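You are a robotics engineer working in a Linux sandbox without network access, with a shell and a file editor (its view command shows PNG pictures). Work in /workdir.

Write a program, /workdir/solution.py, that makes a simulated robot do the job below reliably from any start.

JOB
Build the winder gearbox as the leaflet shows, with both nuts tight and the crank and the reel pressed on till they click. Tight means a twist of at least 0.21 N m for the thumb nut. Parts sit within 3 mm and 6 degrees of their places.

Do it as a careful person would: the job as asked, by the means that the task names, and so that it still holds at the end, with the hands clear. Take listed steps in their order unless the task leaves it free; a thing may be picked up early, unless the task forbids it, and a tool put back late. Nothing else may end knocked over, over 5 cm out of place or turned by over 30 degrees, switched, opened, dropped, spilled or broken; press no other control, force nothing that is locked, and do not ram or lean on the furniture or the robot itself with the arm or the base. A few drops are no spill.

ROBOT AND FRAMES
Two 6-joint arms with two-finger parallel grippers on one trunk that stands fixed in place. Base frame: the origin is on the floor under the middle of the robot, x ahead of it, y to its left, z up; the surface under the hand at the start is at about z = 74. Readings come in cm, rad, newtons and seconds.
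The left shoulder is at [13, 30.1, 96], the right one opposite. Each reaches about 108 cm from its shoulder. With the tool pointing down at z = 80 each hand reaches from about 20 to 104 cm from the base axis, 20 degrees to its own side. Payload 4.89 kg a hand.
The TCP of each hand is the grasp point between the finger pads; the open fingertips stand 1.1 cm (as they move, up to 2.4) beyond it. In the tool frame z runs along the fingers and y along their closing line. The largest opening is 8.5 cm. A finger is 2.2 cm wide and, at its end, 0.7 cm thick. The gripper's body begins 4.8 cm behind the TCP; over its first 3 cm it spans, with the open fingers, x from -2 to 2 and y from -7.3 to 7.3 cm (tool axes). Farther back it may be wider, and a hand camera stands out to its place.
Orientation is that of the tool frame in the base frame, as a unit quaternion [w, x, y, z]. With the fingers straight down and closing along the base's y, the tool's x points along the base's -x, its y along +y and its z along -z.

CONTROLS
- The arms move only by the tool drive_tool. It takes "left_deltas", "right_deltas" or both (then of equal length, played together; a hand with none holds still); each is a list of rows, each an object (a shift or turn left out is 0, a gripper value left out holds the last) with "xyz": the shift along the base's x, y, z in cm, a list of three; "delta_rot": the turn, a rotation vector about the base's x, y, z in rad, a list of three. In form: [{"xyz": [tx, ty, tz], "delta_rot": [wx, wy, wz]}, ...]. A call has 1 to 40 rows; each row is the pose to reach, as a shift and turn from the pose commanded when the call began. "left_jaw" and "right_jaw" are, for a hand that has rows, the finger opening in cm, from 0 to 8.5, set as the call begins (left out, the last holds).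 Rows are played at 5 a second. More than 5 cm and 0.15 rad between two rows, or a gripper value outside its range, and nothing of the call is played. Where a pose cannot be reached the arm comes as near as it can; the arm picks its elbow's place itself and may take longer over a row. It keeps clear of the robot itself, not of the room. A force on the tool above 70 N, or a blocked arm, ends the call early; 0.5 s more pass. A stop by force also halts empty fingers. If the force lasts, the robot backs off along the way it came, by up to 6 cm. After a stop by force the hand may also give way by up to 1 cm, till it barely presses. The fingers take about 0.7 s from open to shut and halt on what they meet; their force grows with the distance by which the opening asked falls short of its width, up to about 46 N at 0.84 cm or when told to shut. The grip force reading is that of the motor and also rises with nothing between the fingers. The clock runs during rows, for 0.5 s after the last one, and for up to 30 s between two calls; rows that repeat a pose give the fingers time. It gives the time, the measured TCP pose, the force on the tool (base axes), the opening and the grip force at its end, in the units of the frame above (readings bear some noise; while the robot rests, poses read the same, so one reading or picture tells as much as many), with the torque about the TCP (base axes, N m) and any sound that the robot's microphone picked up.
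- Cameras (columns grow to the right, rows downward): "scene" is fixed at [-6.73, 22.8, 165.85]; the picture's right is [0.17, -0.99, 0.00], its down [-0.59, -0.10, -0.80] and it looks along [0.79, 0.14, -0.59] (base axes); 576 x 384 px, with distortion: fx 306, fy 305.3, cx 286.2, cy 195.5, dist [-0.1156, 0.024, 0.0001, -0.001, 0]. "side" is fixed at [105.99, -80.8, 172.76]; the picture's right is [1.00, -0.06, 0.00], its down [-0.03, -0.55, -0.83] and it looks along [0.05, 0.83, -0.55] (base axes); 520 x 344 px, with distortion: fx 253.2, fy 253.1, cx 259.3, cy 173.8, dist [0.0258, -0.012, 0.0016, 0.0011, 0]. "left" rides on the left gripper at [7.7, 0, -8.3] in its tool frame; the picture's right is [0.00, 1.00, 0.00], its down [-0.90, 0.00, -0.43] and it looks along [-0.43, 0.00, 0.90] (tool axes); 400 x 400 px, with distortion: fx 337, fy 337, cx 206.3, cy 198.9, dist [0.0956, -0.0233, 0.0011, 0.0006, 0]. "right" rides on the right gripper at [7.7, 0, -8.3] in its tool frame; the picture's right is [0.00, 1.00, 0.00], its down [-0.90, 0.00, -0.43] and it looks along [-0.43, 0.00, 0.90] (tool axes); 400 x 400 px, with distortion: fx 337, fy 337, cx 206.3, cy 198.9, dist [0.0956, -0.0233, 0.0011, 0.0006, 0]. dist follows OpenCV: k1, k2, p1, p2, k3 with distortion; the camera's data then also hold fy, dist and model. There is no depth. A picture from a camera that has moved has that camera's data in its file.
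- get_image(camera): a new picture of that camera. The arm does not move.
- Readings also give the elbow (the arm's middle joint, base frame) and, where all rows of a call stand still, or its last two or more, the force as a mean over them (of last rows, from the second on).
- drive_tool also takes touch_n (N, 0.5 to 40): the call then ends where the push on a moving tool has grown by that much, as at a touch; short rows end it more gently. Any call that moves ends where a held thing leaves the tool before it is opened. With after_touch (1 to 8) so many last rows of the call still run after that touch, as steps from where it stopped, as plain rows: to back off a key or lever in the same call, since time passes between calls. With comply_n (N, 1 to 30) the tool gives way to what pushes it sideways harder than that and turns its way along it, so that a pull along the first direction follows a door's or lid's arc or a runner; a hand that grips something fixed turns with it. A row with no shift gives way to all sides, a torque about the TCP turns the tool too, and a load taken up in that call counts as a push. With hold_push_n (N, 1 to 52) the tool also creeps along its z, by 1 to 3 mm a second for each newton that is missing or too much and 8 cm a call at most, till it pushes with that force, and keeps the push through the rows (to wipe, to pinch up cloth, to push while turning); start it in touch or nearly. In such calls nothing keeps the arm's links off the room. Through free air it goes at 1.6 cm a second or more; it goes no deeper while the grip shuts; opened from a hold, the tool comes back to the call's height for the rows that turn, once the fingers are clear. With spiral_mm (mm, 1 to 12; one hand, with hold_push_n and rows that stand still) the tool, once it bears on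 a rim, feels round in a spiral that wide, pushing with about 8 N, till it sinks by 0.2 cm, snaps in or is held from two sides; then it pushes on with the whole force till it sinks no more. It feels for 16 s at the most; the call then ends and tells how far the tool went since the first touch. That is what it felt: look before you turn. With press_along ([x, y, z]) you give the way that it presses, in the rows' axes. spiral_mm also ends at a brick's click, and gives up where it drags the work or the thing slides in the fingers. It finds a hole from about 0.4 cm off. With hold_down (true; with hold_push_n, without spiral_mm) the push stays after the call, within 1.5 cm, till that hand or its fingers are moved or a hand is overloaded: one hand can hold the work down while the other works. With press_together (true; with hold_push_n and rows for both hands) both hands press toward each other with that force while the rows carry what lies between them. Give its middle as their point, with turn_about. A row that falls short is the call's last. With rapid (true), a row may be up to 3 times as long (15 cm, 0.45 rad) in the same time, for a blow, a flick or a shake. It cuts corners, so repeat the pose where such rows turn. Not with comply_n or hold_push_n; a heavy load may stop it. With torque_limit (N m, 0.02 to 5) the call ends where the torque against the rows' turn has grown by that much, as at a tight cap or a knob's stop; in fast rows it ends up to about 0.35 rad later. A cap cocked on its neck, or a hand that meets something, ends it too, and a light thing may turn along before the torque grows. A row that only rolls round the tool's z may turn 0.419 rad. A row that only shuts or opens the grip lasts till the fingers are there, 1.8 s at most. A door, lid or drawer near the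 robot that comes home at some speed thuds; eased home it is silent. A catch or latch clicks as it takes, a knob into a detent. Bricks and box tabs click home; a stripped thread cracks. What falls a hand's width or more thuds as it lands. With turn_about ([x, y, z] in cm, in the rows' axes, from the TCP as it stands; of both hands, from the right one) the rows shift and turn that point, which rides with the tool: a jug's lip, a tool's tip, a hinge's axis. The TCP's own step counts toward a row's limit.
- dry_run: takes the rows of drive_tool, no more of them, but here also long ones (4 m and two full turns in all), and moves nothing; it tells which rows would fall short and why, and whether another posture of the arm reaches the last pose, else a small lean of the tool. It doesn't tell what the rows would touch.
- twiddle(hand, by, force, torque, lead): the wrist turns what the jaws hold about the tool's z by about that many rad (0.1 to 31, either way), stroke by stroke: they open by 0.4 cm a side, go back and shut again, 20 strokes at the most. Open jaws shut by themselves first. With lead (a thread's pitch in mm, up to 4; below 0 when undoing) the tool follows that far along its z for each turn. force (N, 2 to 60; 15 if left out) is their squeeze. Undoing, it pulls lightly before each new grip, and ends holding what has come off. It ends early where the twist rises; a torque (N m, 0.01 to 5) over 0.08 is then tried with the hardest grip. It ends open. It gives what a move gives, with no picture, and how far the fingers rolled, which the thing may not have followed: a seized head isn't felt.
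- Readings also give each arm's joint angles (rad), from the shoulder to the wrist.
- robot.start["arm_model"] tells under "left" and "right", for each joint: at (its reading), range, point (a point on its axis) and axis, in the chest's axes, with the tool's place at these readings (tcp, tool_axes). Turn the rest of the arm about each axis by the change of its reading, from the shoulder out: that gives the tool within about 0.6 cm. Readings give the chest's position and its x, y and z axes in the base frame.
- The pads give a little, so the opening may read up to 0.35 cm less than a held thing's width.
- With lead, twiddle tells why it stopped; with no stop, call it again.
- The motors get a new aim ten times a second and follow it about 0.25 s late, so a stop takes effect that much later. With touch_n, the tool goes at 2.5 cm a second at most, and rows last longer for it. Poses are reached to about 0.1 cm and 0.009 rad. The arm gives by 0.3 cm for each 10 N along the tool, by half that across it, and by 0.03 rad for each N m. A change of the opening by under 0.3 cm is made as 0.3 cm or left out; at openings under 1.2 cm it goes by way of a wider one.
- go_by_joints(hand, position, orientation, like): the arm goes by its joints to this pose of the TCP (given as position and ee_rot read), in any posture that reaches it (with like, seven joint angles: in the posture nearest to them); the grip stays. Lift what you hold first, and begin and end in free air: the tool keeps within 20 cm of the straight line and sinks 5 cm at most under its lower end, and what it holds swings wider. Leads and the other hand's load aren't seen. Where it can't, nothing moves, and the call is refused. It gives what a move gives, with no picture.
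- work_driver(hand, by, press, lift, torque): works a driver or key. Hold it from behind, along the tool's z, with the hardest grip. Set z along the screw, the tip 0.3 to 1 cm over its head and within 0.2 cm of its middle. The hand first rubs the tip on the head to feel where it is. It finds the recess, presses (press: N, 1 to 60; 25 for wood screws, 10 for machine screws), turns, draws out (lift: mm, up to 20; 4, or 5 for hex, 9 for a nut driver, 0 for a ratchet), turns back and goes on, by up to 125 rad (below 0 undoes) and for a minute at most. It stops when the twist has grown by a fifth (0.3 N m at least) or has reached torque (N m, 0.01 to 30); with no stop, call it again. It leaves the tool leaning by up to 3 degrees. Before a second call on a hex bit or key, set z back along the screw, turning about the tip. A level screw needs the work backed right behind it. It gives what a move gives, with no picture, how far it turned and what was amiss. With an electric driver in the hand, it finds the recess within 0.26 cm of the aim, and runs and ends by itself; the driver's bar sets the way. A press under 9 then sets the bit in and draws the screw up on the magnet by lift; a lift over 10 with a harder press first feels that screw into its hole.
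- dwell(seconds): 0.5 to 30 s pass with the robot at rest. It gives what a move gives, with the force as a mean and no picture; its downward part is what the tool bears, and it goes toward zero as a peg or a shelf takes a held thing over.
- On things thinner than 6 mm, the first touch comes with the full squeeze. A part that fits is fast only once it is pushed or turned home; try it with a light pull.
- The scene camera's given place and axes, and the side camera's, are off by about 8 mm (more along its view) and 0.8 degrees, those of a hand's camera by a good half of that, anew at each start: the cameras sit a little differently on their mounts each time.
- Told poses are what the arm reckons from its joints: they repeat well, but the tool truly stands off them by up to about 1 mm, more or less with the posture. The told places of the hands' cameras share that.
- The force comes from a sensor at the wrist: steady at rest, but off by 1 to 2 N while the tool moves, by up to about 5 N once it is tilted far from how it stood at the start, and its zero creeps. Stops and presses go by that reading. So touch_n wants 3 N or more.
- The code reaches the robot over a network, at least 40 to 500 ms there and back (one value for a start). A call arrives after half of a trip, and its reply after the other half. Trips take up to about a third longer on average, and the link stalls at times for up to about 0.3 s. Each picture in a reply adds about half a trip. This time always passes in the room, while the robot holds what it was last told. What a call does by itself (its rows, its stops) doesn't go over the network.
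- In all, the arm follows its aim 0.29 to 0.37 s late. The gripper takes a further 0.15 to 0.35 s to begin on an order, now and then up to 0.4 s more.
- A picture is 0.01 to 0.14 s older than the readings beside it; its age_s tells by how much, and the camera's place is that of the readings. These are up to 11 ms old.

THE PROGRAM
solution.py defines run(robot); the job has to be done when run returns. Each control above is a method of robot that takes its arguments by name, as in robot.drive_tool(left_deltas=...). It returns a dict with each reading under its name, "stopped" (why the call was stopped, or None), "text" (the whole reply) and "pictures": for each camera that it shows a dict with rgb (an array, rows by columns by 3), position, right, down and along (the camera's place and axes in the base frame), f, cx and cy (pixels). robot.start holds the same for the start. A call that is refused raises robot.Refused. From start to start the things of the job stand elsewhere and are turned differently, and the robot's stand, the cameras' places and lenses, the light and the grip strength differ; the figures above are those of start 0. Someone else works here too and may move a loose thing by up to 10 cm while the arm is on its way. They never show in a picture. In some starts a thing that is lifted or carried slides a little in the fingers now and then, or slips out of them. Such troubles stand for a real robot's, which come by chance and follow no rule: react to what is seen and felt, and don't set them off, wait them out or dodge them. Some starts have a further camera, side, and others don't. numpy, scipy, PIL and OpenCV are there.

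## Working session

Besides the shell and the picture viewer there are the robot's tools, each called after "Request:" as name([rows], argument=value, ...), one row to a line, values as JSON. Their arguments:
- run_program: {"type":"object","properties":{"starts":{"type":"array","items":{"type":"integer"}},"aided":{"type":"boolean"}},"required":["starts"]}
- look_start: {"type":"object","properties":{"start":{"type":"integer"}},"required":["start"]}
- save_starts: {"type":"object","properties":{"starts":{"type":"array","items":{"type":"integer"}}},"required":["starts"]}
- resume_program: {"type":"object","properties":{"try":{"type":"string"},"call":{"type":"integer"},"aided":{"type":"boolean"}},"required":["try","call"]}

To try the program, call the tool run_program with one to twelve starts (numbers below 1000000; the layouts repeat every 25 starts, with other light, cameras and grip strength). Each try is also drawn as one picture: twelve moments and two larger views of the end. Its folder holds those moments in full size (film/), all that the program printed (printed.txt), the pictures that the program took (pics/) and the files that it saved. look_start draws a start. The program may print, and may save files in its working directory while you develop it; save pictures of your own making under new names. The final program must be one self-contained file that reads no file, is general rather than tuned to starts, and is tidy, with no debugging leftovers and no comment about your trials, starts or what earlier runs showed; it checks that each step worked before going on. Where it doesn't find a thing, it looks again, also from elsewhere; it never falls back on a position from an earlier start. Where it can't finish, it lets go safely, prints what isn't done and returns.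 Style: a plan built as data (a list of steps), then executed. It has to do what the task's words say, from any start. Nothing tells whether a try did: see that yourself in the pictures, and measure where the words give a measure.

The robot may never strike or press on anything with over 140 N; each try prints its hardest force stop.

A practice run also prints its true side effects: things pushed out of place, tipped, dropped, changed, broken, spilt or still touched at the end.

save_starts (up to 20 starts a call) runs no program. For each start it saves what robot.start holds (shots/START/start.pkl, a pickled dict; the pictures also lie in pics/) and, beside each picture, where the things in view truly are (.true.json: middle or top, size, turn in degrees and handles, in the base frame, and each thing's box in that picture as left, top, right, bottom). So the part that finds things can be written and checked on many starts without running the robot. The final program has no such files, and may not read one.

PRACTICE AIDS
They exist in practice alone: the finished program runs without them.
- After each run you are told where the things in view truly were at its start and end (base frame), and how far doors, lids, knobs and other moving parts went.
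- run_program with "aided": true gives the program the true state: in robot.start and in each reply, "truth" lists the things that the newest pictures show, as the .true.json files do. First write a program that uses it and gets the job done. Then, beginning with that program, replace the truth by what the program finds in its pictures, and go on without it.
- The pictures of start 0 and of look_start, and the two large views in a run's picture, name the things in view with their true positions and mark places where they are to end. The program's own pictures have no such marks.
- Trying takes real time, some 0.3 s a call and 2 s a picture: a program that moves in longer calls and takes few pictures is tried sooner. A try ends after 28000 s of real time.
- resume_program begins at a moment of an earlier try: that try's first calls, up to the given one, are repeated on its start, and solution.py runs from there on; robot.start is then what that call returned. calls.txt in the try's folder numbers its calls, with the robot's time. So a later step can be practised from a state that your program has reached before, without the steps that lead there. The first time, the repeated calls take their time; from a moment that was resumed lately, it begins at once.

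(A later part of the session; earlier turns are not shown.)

```bash
cd /workdir; wc -l src/*.py; diff -rq src dev/src_039
```

```text
    99 src/a_core.py
   149 src/b_view.py
   138 src/c_kit.py
   150 src/d_arm.py
   204 src/e_parts.py
   441 src/f_see.py
   205 src/g_grasp.py
    63 src/h_bench.py
   587 src/i_build.py
    17 src/z_run.py
  2053 total
```

```bash
cd /workdir; cat src/f_see.py; cat dev/t_ax.py
```

```text
# ---------------------------------------------------------------- finding parts in pictures

def ramp(values, zero, one):
    return np.clip((values - zero) / (one - zero), 0, 1)


def log_tones(view, hue=(-9, -9)):
    """Brightness, red against green and green against blue; a red that is cut off at the top counts as that of wood."""
    smooth = cv2.GaussianBlur(view.rgb, (0, 0), 0.6)
    red, green, blue = np.moveaxis(np.log(smooth + 6), -1, 0)
    red = red + ramp(smooth[..., 0], 243, 251) * np.maximum(green + hue[0] - red, 0)
    return np.dstack([(red + green + blue) / 3, red - green, green - blue]).astype(np.float32)


def wood_hue(views):
    """The board's hue in this camera, from the cast that it gives the grey plate."""
    spots = np.array([[x, y, PLATE_TOP] for x in range(-9, 10) for y in (-1.5, 1.5, 2.5)])
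    samples = []
    for view in views:
        pixels = view.project(spots)
        samples += list(view.sample(log_tones(view), pixels)[view.within(pixels) & (pixels[:, 1] < 250)])
    return np.median(samples, 0)[1:] + [0.16, 0.26]


def add_colours(view, hue):
    """Tells for each pixel how much it looks like each of the parts' colours, against the wood near it."""
    def spread(image, sigma):
        small = cv2.resize(image, None, fx=0.25, fy=0.25, interpolation=cv2.INTER_AREA)
        return cv2.resize(cv2.GaussianBlur(small, (0, 0), sigma / 4), tuple(view.size))

    tones = log_tones(view, hue)
    wood = np.zeros_like(tones) + np.float32([np.percentile(tones[..., 0], 75), *hue])
    for tolerance, sigma in (((0.9, 0.08, 0.14), 40), ((0.6, 0.07, 0.11), 14)):
        weight = np.float32(np.all(np.abs(tones - wood) < tolerance, -1))
        wood = (spread(tones * weight[..., None], sigma) + 0.01 * wood) / (spread(weight, sigma)[..., None] + 0.01)
    light, u, v = np.moveaxis(tones - wood, -1, 0)
    neutral = ramp(u + v, -0.07, -0.25) * ramp(u, -0.38, -0.26) * ramp(v, -0.55, -0.4)
    white = ramp(light, -0.65, -0.25)
    for surface, brightest in ((PLATE, -0.05), (RACK, 0.3)):
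        near = surface.skin[view.within(view.project(surface.skin), -100)]
        on_metal = view.paint([near] if len(near) else [], 2)
        weight = np.float32(on_metal) * neutral
        for tolerance in (0.35, 0.2, 0.2):
            metal = np.minimum(spread(light * weight, 16) / (spread(weight, 16) + 0.001), brightest)
            weight = np.float32(on_metal & (np.abs(light - metal) < tolerance)) * neutral
        white = np.where(on_metal, ramp(light - metal, 0.15, 0.35), white)
    view.colours = {
        "red": ramp(u, 0.12, 0.45) * ramp(v - 0.35 * u, 0.1, -0.05),
        "orange": ramp(u, 0.08, 0.28) * ramp(v - 0.35 * u, -0.08, 0.04),
        "yellow": ramp(v, 0.1, 0.36) * ramp(u, 0.32, 0.2) * ramp(u, -0.25, -0.12),
        "green": ramp(u, -0.1, -0.35) * ramp(v, -0.12, 0),
        "blue": ramp(v, -0.25, -0.45) * ramp(u, -0.12, -0.22),
        "teal": ramp(u, -0.2, -0.3) * ramp(v - 0.5 * u, -0.42, -0.3) * ramp(v, 0.1, 0),
        "white": neutral * white,
        "slate": neutral * ramp(light, 0.2, -0.05),
        "black": np.maximum(neutral * ramp(light, 0.1, -0.15), ramp(light, -0.6, -1.0) * ramp(np.abs(u), 0.35, 0.2)),
        "wood": ramp(np.abs(u), 0.13, 0.07) * ramp(np.abs(v), 0.22, 0.12) * ramp(light, -0.9, -0.6)}
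    view.light, view.hidden = light.copy(), fingers_in(view, 2)


def round_kernel(width):
    return cv2.getStructuringElement(cv2.MORPH_ELLIPSE, (int(width) // 2 * 2 + 1,) * 2)


def shade(view, colour, gaps):
    """A colour's map with gaps of so many pixels closed; undecided where the fingers are."""
    key = colour, int(gaps) // 2
    if key not in view.shades:
        image = np.where(view.hidden, 0, view.colours[colour]).astype(np.float32)
        view.shades[key] = np.where(view.hidden, 0.4, cv2.morphologyEx(image, cv2.MORPH_CLOSE, round_kernel(gaps)))
    return view.shades[key]


class Sketch:
    """How a part at some pose looks in a view: a small picture of its colours' numbers."""
    VAGUE = 9

    def __init__(self, view, kind, pose):
        self.view, self.kind, self.pose = view, kind, pose
        self.scale = view.scale(pose(kind.middle))
        self.eye, self.is_plugged = pose.local(view.camera.p), False
        by_face = kind.face and abs(pose.axis[2]) > 0.85
        self.colours = [kind.face, *kind.colours[1:]] if by_face else kind.colours
        pieces = []
        for solid in sorted(kind.solids, key=lambda s: s.half[2] - abs(s.middle[2] - self.eye[2])):
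            number = 1 + kind.colours.index(solid.colour)
            if by_face or (kind.shiny and abs(pose.axis[2]) > 0.6):
                end = solid.head if self.eye[2] > 0 else solid.foot
                pieces += [(end * [0.9, 0.9, 1], number)] if kind.is_slim else [(solid.cloud, self.VAGUE), (end, number)]
            elif kind.shiny:
                pieces += [(solid.cloud, self.VAGUE), (solid.cloud * [*(1 - 0.085 / solid.half[:2]), 1], number)]
            else:
                pieces.append((solid.cloud, number))
        for shaft in SHAFTS if kind.bores[1] and pose.axis[2] > 0.98 else ():
            tip = shaft.head[0, 2] - pose.p[2]
            if shaft.distance(pose.p) < -0.1 and tip > kind.height:
                pieces.append((disc(0.42, kind.height, tip).cloud, self.VAGUE))
                self.is_plugged = True
        self.pieces = [(cloud, view.project(pose(cloud)), number) for cloud, number in pieces]
        pixels = np.vstack([piece[1] for piece in self.pieces])
        self.band = max(2, round(0.3 * self.scale))
        self.corner = np.int32(np.floor(pixels.min(0))) - self.band - 2
        self.numbers = np.zeros(np.int32(pixels.max(0) - self.corner + self.band + 3)[::-1], np.uint8)
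        for _, pixels, number in self.pieces:
            self.fill(self.numbers, pixels, number)

    def fill(self, image, pixels, number):
        cv2.fillConvexPoly(image, cv2.convexHull(np.int32((pixels - self.corner) * 16)), number, shift=4)

    def mouth(self, count=24):
        """The rim of the bore, if the camera looks into it."""
        above = self.eye[2] > self.kind.middle[2]
        centre, radius = above * self.kind.height * Z, self.kind.bores[int(above)]
        if not radius or self.is_plugged or unit(self.eye - centre)[2] * (1 if above else -1) < 0.3:
            return None
        return Edges.circle(centre, radius, np.linspace(0, 2 * np.pi, count, endpoint=False), BRIGHTER)

    def likeness(self, reach):
        """How well the picture matches the sketch for each shift of up to `reach` pixels: 1 at best."""
        def compare(image, inside, around):
            size = np.array(self.numbers.shape[::-1]) + 2 * reach
            window = cv2.getRectSubPix(image, tuple(size), tuple(self.corner - reach + (size - 1) / 2))
            return cv2.matchTemplate(window, np.float32(inside - around / max(around.sum(), 1)), cv2.TM_CCORR)

        def beside(mask, width):
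            return cv2.dilate(np.uint8(mask), round_kernel(2 * width)) > mask

        bore, mouth = np.zeros_like(self.numbers), self.mouth()
        if mouth is not None:
            self.fill(bore, self.view.project(self.pose(mouth.points)), 1)
        numbers, around = np.where(bore, self.VAGUE, self.numbers), beside(self.numbers > 0, self.band)
        area = max(np.sum((numbers > 0) & (numbers < self.VAGUE)), 1)
        total = sum(compare(shade(self.view, colour, self.kind.gaps * self.scale), (numbers == number) / area,
                            around if number == 1 else 0 * around)
                    for number, colour in enumerate(self.colours, 1))
        if mouth is None:
            return total
        darker = -compare(self.view.light, bore / bore.sum(), beside(bore > 0, 0.7 * self.band))
        return 0.75 * total + 0.25 * np.minimum(darker / 0.55, 0.9)

    def outline(self, number):
        """The edges where the colour with this number ends."""
        def number_at(pixels):
            columns, rows = np.int32(pixels - self.corner + 0.5).T
            return self.numbers[rows, columns]

        parts = []
        for cloud, pixels, _ in (piece for piece in self.pieces if piece[2] == number):
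            hull = cv2.convexHull(np.float32(pixels), returnPoints=False)[:, 0]
            hull = np.append(hull, hull[0])
            length = np.r_[0, np.cumsum(np.linalg.norm(np.diff(pixels[hull], axis=0), axis=1))]
            stations = np.arange(1, length[-1], max(2.0, length[-1] / 60))
            index = np.searchsorted(length, stations) - 1
            a, b = hull[index], hull[index + 1]
            share = ((stations - length[index]) / np.diff(length)[index])[:, None]
            points, spots = cloud[a] + share * (cloud[b] - cloud[a]), pixels[a] + share * (pixels[b] - pixels[a])
            normal = unit((pixels[b] - pixels[a])[:, ::-1] * [1, -1])
            normal *= np.sign(((spots - pixels.mean(0)) * normal).sum(1, keepdims=True))
            edges = Edges(points, unit(cloud[b] - cloud[a]), unit(points - cloud.mean(0)),
                          np.tile([-1.0, 0, 0], (len(points), 1)))
            parts.append(edges[(number_at(spots - 1.2 * normal) == number) & (number_at(spots + 2 * normal) != number)])
        return Edges.join(parts)

    def matches(self, reach):
        view, found = self.view, []
        for number, colour in enumerate(self.colours, 1):
            image = 100 * shade(view, colour, self.kind.gaps * self.scale)[..., None].repeat(3, -1)
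            found.append(Match(view, unhidden(view, self.outline(number), self.pose, view.hidden), self.pose, reach, image))
        if self.mouth() is not None:
            found.append(Match(view, unhidden(view, self.mouth(), self.pose, view.hidden), self.pose, reach))
        for x, radius in self.kind.holes:
            rim = Edges.circle([x, 0, self.kind.height], radius, np.linspace(0, 2 * np.pi, 16, endpoint=False))
            found.append(Match(view, unhidden(view, rim, self.pose, view.hidden), self.pose, reach))
        return found


def nudged(kind, pose, step):
    return pose.turned(step[3:], pose(kind.middle)).shifted(step[:3])


def refine(views, kind, pose, freedom, reaches=(0.4, 0.25, 0.15, 0.1)):
    """Fits a pose to the edges in the views.  Each row of `freedom` is a shift and turn that it may well be off by."""
    start, values = pose, np.zeros(len(freedom))
    for reach in reaches:
        sketches = [Sketch(view, kind, pose) for view in views]
        matches = [match for sketch in sketches for match in sketch.matches(max(reach * sketch.scale, 1.5))]
        weights = np.concatenate([match.weight for match in matches])

        def misses(v):
            moved = nudged(kind, start, v @ freedom)
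            return np.concatenate([match.misses(moved) for match in matches])

        now = misses(values)
        slopes = np.column_stack([(misses(values + 0.01 * e) - now) / 0.01 for e in np.eye(len(values))])
        step = np.zeros(len(values))
        for _ in range(4):
            trust = 0.3 * weights / (1 + ((now + slopes @ step) / max(reach * sketches[0].scale / 3, 0.6)) ** 2)
            step = -np.linalg.solve(slopes.T * trust @ slopes + np.eye(len(values)), slopes.T * trust @ now + values)
        values = values + step
        pose = nudged(kind, start, values @ freedom)
    return pose


def rating(views, kind, pose):
    """How well the views bear out the part at this pose: near 1 if they do, near 0 if not."""
    marks = []
    for view in views:
        sketch = Sketch(view, kind, pose)
        matches = sketch.matches(1.5)
        support = sum(match.support(pose) for match in matches) / (sum(match.count for match in matches) + 3)
        marks.append(0.7 * sketch.likeness(0)[0, 0] + 0.3 * support)
    return float(np.mean(marks))


ANYHOW = np.diag([0.4, 0.4, 0.3, 0.3, 0.3, 0.3])
LEVEL = ANYHOW[[0, 1, 5]]


def guesses(views, kind, pixel, span, ground, floor):
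    """For each stance, the pose near this pixel of the first view and this height that matches all the views best."""
    first, found = views[0], []
    anchor = first.on_plane([pixel], floor + 1)[0]
    for R in kind.stances():
        likeness = Sketch(first, kind, Pose(anchor - R @ kind.middle, R)).likeness(span)
        _, best, _, shift = cv2.minMaxLoc(likeness)
        found.append((best, R, first.project(anchor) + shift - span))
    found.sort(key=lambda guess: -guess[0])
    upright = max((guess for guess in found if guess[1][2, 2] > 0.99), key=lambda guess: guess[0])
    heights, rated = np.arange(max(floor - 4, TABLE), floor + 5, 0.2), []
    for best, R, spot in [upright] + [guess for guess in found[:25] if guess is not upright]:
        middles = first.on_plane([spot], heights[:, None])
        marks = np.full(len(middles), best)
        for view in views[1:]:
            middle = first.on_plane([spot], anchor[2])[0]
            reach = int(3 * view.scale(middle))
            likeness = Sketch(view, kind, Pose(middle - R @ kind.middle, R)).likeness(reach)
            marks += view.sample(likeness, view.project(middles) - view.project(middle) + reach)
        gap = ground.gap(middles[:, None] + (kind.skin[::3] - kind.middle) @ R.T).min(1)
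        marks = marks / len(views) - 0.08 * np.abs(gap)
        rated.append((marks.max(), Pose(middles[marks.argmax()] - R @ kind.middle, R)))
    return rated


def unrest(kind, pose, ground):
    """A penalty for a pose in which the part would hang in the air, stick in the ground or fall over."""
    skin = pose(kind.skin)
    gaps = ground.gap(skin)
    feet = cv2.convexHull(np.float32(skin[gaps < gaps.min() + 0.35, :2]))
    overhang = -cv2.pointPolygonTest(feet, pose(kind.balance)[:2].tolist(), True)
    is_askew = (kind is not COVER and 0.01 < pose.tilt < 0.13) or (kind.reversible and 1e-6 < abs(pose.axis[2]) < 0.09)
    return float(0.08 * max(abs(gaps.min()) - 0.15, 0) + 0.1 * ramp(overhang, 0.3, 0.8) + 0.07 * is_askew
                 + kind.topples(pose.tilt))


def settled(pose, ground):
    """The cover as it would come to rest on the ground from about this pose."""
    middle = pose(COVER.middle)
    spots = pose([[x, y, 0.3] for x in np.linspace(-12.2, 12.2, 50) for y in np.linspace(-2.3, 2.3, 10)
                  if all(np.hypot(x - hole, y) > radius + 0.4 for hole, radius in COVER.holes)])
    plane = np.column_stack([(spots - middle)[:, :2], np.ones(len(spots))])
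    *slope, middle[2] = linprog(Z, -plane, -ground.under(spots + 1.5 * Z), bounds=(None, None)).x
    return Pose(middle, turn(swing(Z, unit(Z - [*slope, 0]))) @ turn(heading(pose.R[:, 0]) * Z))


def judge(views, kind, pose, is_level, ground):
    """The part as the views show it near this pose: level on the ground, upright or on its side, or else lying anyhow."""
    if is_level and kind.reversible and abs(pose.axis[2]) < 0.7:
        R = turn(heading(pose.axis) * Z) @ turn(np.pi / 2 * Y)
        pose = Pose(pose(kind.middle) - R @ kind.middle, R)
        under = ground.under(pose(np.linspace(0, kind.height * Z, 7)) + Z)
        pose.p[2] = np.median(under) + kind.solids[0].half[0]
    elif is_level and kind is COVER:
        pose = settled(pose, ground)
    elif is_level:
        pose = Pose(pose.p, turn(heading(pose.R[:, 0]) * Z))
        under = ground.under(pose(kind.feet) + 1.3 * Z)
        hub = ground.under(pose((kind.bores[0] + 0.13) * level(np.arange(0, 6.2, np.pi / 3))) + 1.3 * Z)
        pose.p[2] = max(np.percentile(under, 50, method="higher"), hub.min())
    pose = refine(views, kind, pose, LEVEL if is_level else ANYHOW)
    if kind.reversible and pose.axis[2] < 0:
        pose = Thing(kind, pose).flipped().pose
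    score = rating(views, kind, pose) + kind.bonus + (0.1 if kind is COVER else 0.05) * is_level - unrest(kind, pose, ground)
    for hole in RACK_HOLES:
        if kind is AXLE and pose.tilt < 0.01 and np.linalg.norm(pose.p - hole) < 0.4:
            pose = Pose(hole)
    return Thing(kind, pose, score)


def threaded(views, kind, x, low, high):
    """The part as the views show it on the shaft or in the hole at x, with its underside between these heights."""
    poses = [Pose([x, 0, z], turn(spin * Z)) for z in np.arange(low, high + 0.1, 0.2)
             for spin in np.arange(0, 6.2 if kind is CRANK else 0.1, 0.25)]
    pose = max(poses, key=lambda pose: sum(Sketch(view, kind, pose).likeness(2).max() for view in views))
    pose = refine(views, kind, pose, ANYHOW / 4)
    upright = Pose([x, 0, np.clip(pose.p[2], low, high)], turn(heading(pose.R[:, 0]) * Z))
    return Thing(kind, upright, rating(views, kind, pose) + kind.bonus + 0.12)


def recognise(views, kind, pixel, span, ground, least=0.35):
    """The part of this kind that the views show within `span` pixels of this pixel of the first, if any."""
    ray = views[0].on_plane([pixel], np.arange(10, TABLE - 0.1, -0.25)[:, None])
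    floor = max(ray[np.argmax(ground.gap(ray, 1.9) < 0.2), 2], 0)
    perch = ray[np.argmax(ground.gap(ray) < 0.6 * kind.radius), 2] - 1      # it may have caught on the tip of a shaft
    rated = guesses(views, kind, pixel, span, ground, floor)
    if perch > floor + 3 and len(views) > 1:
        rated += guesses(views, kind, pixel, span, ground, perch)
    things, tried = [judge(views, kind, rated[0][1], True, ground)] if rated[0][0] > least else [], []
    for mark, pose in sorted(rated, key=lambda guess: -guess[0]):
        apart = [np.linalg.norm(rotvec(other.R.T @ pose.R)) if not kind.is_round else
                 np.linalg.norm(other.axis - pose.axis) for other in tried]
        if mark > least and len(tried) < 5 and min(apart, default=1) > 0.3:
            tried.append(pose)
            things.append(judge(views, kind, pose, False, ground))
            if things[-1].pose.tilt < 0.4 or (kind.reversible and things[-1].pose.axis[2] < 0.35):
                things.append(judge(views, kind, things[-1].pose, True, ground))
    return max(things, key=lambda thing: thing.score, default=None)


def recognise_cover(views, pixels, ground):
    """The cover, from the patch of its colour in the first view."""
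    poses = []
    for height in (0.3, 1.5, 3.0, 4.5, 6.0, 7.5):
        centre, size, angle = cv2.minAreaRect(np.float32(views[0].on_plane(pixels, height)[:, :2]))
        R = turn(np.radians(angle + 90 * (size[1] > size[0])) * Z)
        poses += [Pose([*centre, height - 0.3], R @ turn(roll * X)) for roll in (0, -0.45, 0.45, -0.9, 0.9)]
    poses.sort(key=lambda pose: unrest(COVER, pose, ground)
               - np.mean([Sketch(view, COVER, pose).likeness(6).max() for view in views]))
    things = []
    for pose in poses[:4]:
        pose = refine(views, COVER, pose, 2 * ANYHOW, (1.0, 0.7, 0.5))
        things += [judge(views, COVER, pose, is_level, ground) for is_level in (True, False)]
    return max(things, key=lambda thing: thing.score)


def crank_angle(view, hub):
    """The heading of the arm of the crank that stands at this place."""
    poses = [Pose(hub, turn(angle * Z)) for angle in np.arange(-np.pi, np.pi, 0.15)]
    best = max(poses, key=lambda pose: Sketch(view, CRANK, pose).likeness(3).max())
    return heading(refine([view], CRANK, best, LEVEL).R[:, 0])


def slide(view, kind, pose):
    """How far from this pose the picture shows the part between the fingers, and how surely it shows it there."""
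    across, closing, along = view.tool.R.T
    freedom = np.array([[*(0.3 * across), 0, 0, 0], [*(0.05 * closing), 0, 0, 0], [*(0.3 * along), 0, 0, 0],
                        [0, 0, 0, *(0.15 * closing)]])
    fitted, ends = refine([view], kind, pose, freedom), [0 * Z, kind.height * Z]
    return np.linalg.norm(fitted(ends) - pose(ends), axis=1).max(), rating([view], kind, fitted)


def has_slid(view, kind, pose):
    shift, mark = slide(view, kind, pose)
    return shift > (0.5 if kind is CRANK else 0.33) or mark < (0.2 if kind is REEL else 0.42)


ZONE = Solid((-46, 46), (-16, 27), (-5, 10))       # where loose parts may lie
INLAND = Solid((-44, 44), (-13, 24), (-5, 10))     # where neither the floor nor the leaflet is behind them
GREYS = (None, "white", "black", "teal")            # colours that a picture does not tell well apart


def shown(view, points):
    """Whether the view shows nearly all of these points."""
    pixels = view.project(points)
    return np.mean(view.within(pixels) & (view.sample(np.float32(view.hidden), pixels) < 0.5)) > 0.85


def mask_of(view, pixels):
    mask = np.zeros(view.size[::-1], bool)
    mask[pixels[:, 1], pixels[:, 0]] = True
    return mask


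def spot_things(views, kinds, known, ground, near, least, on_top=False):
    """The parts of these kinds that the first view shows besides the known things, fitted to all the views.

    With `on_top` they are looked for on the plate, the rack and the cover too.
    """
    first, things = views[0], []
    scale = first.scale(first.on_plane([first.centre], 0)[0])
    for colour in dict.fromkeys(kind.colours[0] for kind in kinds):
        alike = GREYS if colour in GREYS else (colour,)
        taken = [thing.pose(solid.cloud) for thing in known for solid in thing.kind.solids if solid.colour in alike
                 and not (on_top and solid in (PLATE, RACK, *COVER.solids))]
        mask = np.uint8((first.colours[colour] > 0.5) & ~first.hidden)
        if colour == "teal":
            mask = cv2.morphologyEx(mask, cv2.MORPH_CLOSE, round_kernel(scale))
        else:
            mask &= ~first.paint(taken, 3)
        if colour == "white":
            cover = np.uint8(first.paint([thing.pose(COVER.skin) for thing in known if thing.kind is COVER]))
            mask &= 1 - cv2.morphologyEx(cover, cv2.MORPH_GRADIENT, round_kernel(0.5 * scale))
        grain = 0.9 if colour == "black" else 0.25 if kinds == [AXLE] else 0
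        mask = cv2.morphologyEx(mask, cv2.MORPH_OPEN, round_kernel(grain * scale)) > 0
        waiting = list(blobs(mask))
        while waiting:
            pixels = waiting.pop()
            spot = first.on_plane([pixels.mean(0)], 0.5)[0]
            area, extent = len(pixels) / first.scale(spot) ** 2, np.ptp(pixels, axis=0).max() / first.scale(spot)
            if colour in GREYS[:3] and extent > 8:
                inland = INLAND.distance(first.on_plane(pixels, 0)) < 0
                if not inland.all():
                    waiting += blobs(mask_of(first, pixels[inland]))
                    continue
            if ZONE.distance(spot) > 0 or (near is not None and np.linalg.norm((spot - near[0])[:2]) > near[1]):
                continue
            found = []
            for kind in kinds:
                size = 0.7 if kind.is_slim else kind.radius
                if kind.colours[0] == colour and 0.13 * size ** 2 < area and 0.6 * size < extent < 4 * kind.radius + 1:
                    span = int(first.scale(spot) * max(0.4 * extent, (0.9 if kind.is_slim else 0.6) * kind.radius))
                    found.append(recognise_cover(views, pixels, ground) if kind is COVER else
                                 recognise(views, kind, pixels.mean(0), span, ground))
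            best = max(filter(None, found), key=lambda thing: thing.score, default=None)
            if best and best.score > least:
                things += [best] if best.kind is COVER or shown(first, best.pose(best.kind.cloud)) else []
                rest = mask_of(first, pixels) & ~first.paint(best.clouds(), 3)
                waiting += [blob for blob in blobs(rest) if len(blob) < 0.8 * len(pixels)]
    return things


def spot_clutter(views, known):
    """Boxes round whatever else stands about: patches of the table that no view shows as bare wood."""
    xs, ys = np.arange(-56, 56, 0.5), np.arange(-13, 26, 0.5)
    cells = np.dstack([*np.meshgrid(xs, ys), np.zeros((len(ys), len(xs)))])
    cells[..., 2] = np.where(BOARD.distance(cells) > 0, TABLE, 0)
    seen, bare = np.zeros((2, len(ys), len(xs)), bool)
    for view in views:
        pixels = view.project(cells)
        covered = view.hidden | view.paint([cloud for thing in known for cloud in thing.clouds()], 5)
        shown = view.within(pixels) & (view.sample(np.float32(covered), pixels) < 0.1)
        seen |= shown
        bare |= shown & (view.sample(view.colours["wood"], pixels) > 0.5)
    clutter = []
    for patch in blobs(cv2.morphologyEx(np.uint8(seen & ~bare), cv2.MORPH_OPEN, np.ones((3, 3), np.uint8))):
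        centre, size, angle = cv2.minAreaRect(np.float32(cells[patch[:, 1], patch[:, 0], :2]))
        x, y = np.array(size) / 2 + 0.4
        box = Solid((-x, x), (-y, y), (TABLE, min(1 + 1.2 * min(x, y), 7.0)))
        clutter.append(Thing(Kind("clutter", [box]), Pose([*centre, 0], turn(np.radians(angle) * Z))))
    return clutter


exec(open('/workdir/dev/lg.py').read())
CASES=[('039_start281',[(31,),(33,),(41,),(51,)]),('039_start288',[(24,),(26,),(53,54)]),('034_start183',[(24,),(26,),(34,)])]
def case(run,ks):
    L=pickle.load(open(f'/workdir/runs/{run}/log.pkl','rb')); V=[pic_view(L[k-1]) for k in ks]; B=bench_of(L[ks[-1]-1])
    c=[c for l in L[ks[0]-8:ks[-1]+1] for n,c,t,tt in truth_of(l,'steel axle') if c[0]<-20][-1]
    return V,B,c
if __name__=='__main__':
  for run,K in CASES:
    for ks in K:
        V,B,c=case(run,ks); g=B.ground(AXLE); top=c+2.5*Z
        px=V[0].project(top); m=np.argwhere(V[0].colours['white']>0.5)[:,::-1]; m=m[np.linalg.norm(m-px,axis=1)<12]
        r=recognise(V,AXLE,m.mean(0) if len(m) else px,int(V[0].scale(c)*0.9*AXLE.radius),g)
        B.loose=[t for t in B.loose if t.kind is not AXLE]; B.strays.add(AXLE); B.notice(V,[AXLE],c,6)
        print(run,ks,c,len(m),'| rec',r and desc(r),'| notice',[desc(t) for t in B.loose if t.kind is AXLE])
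```

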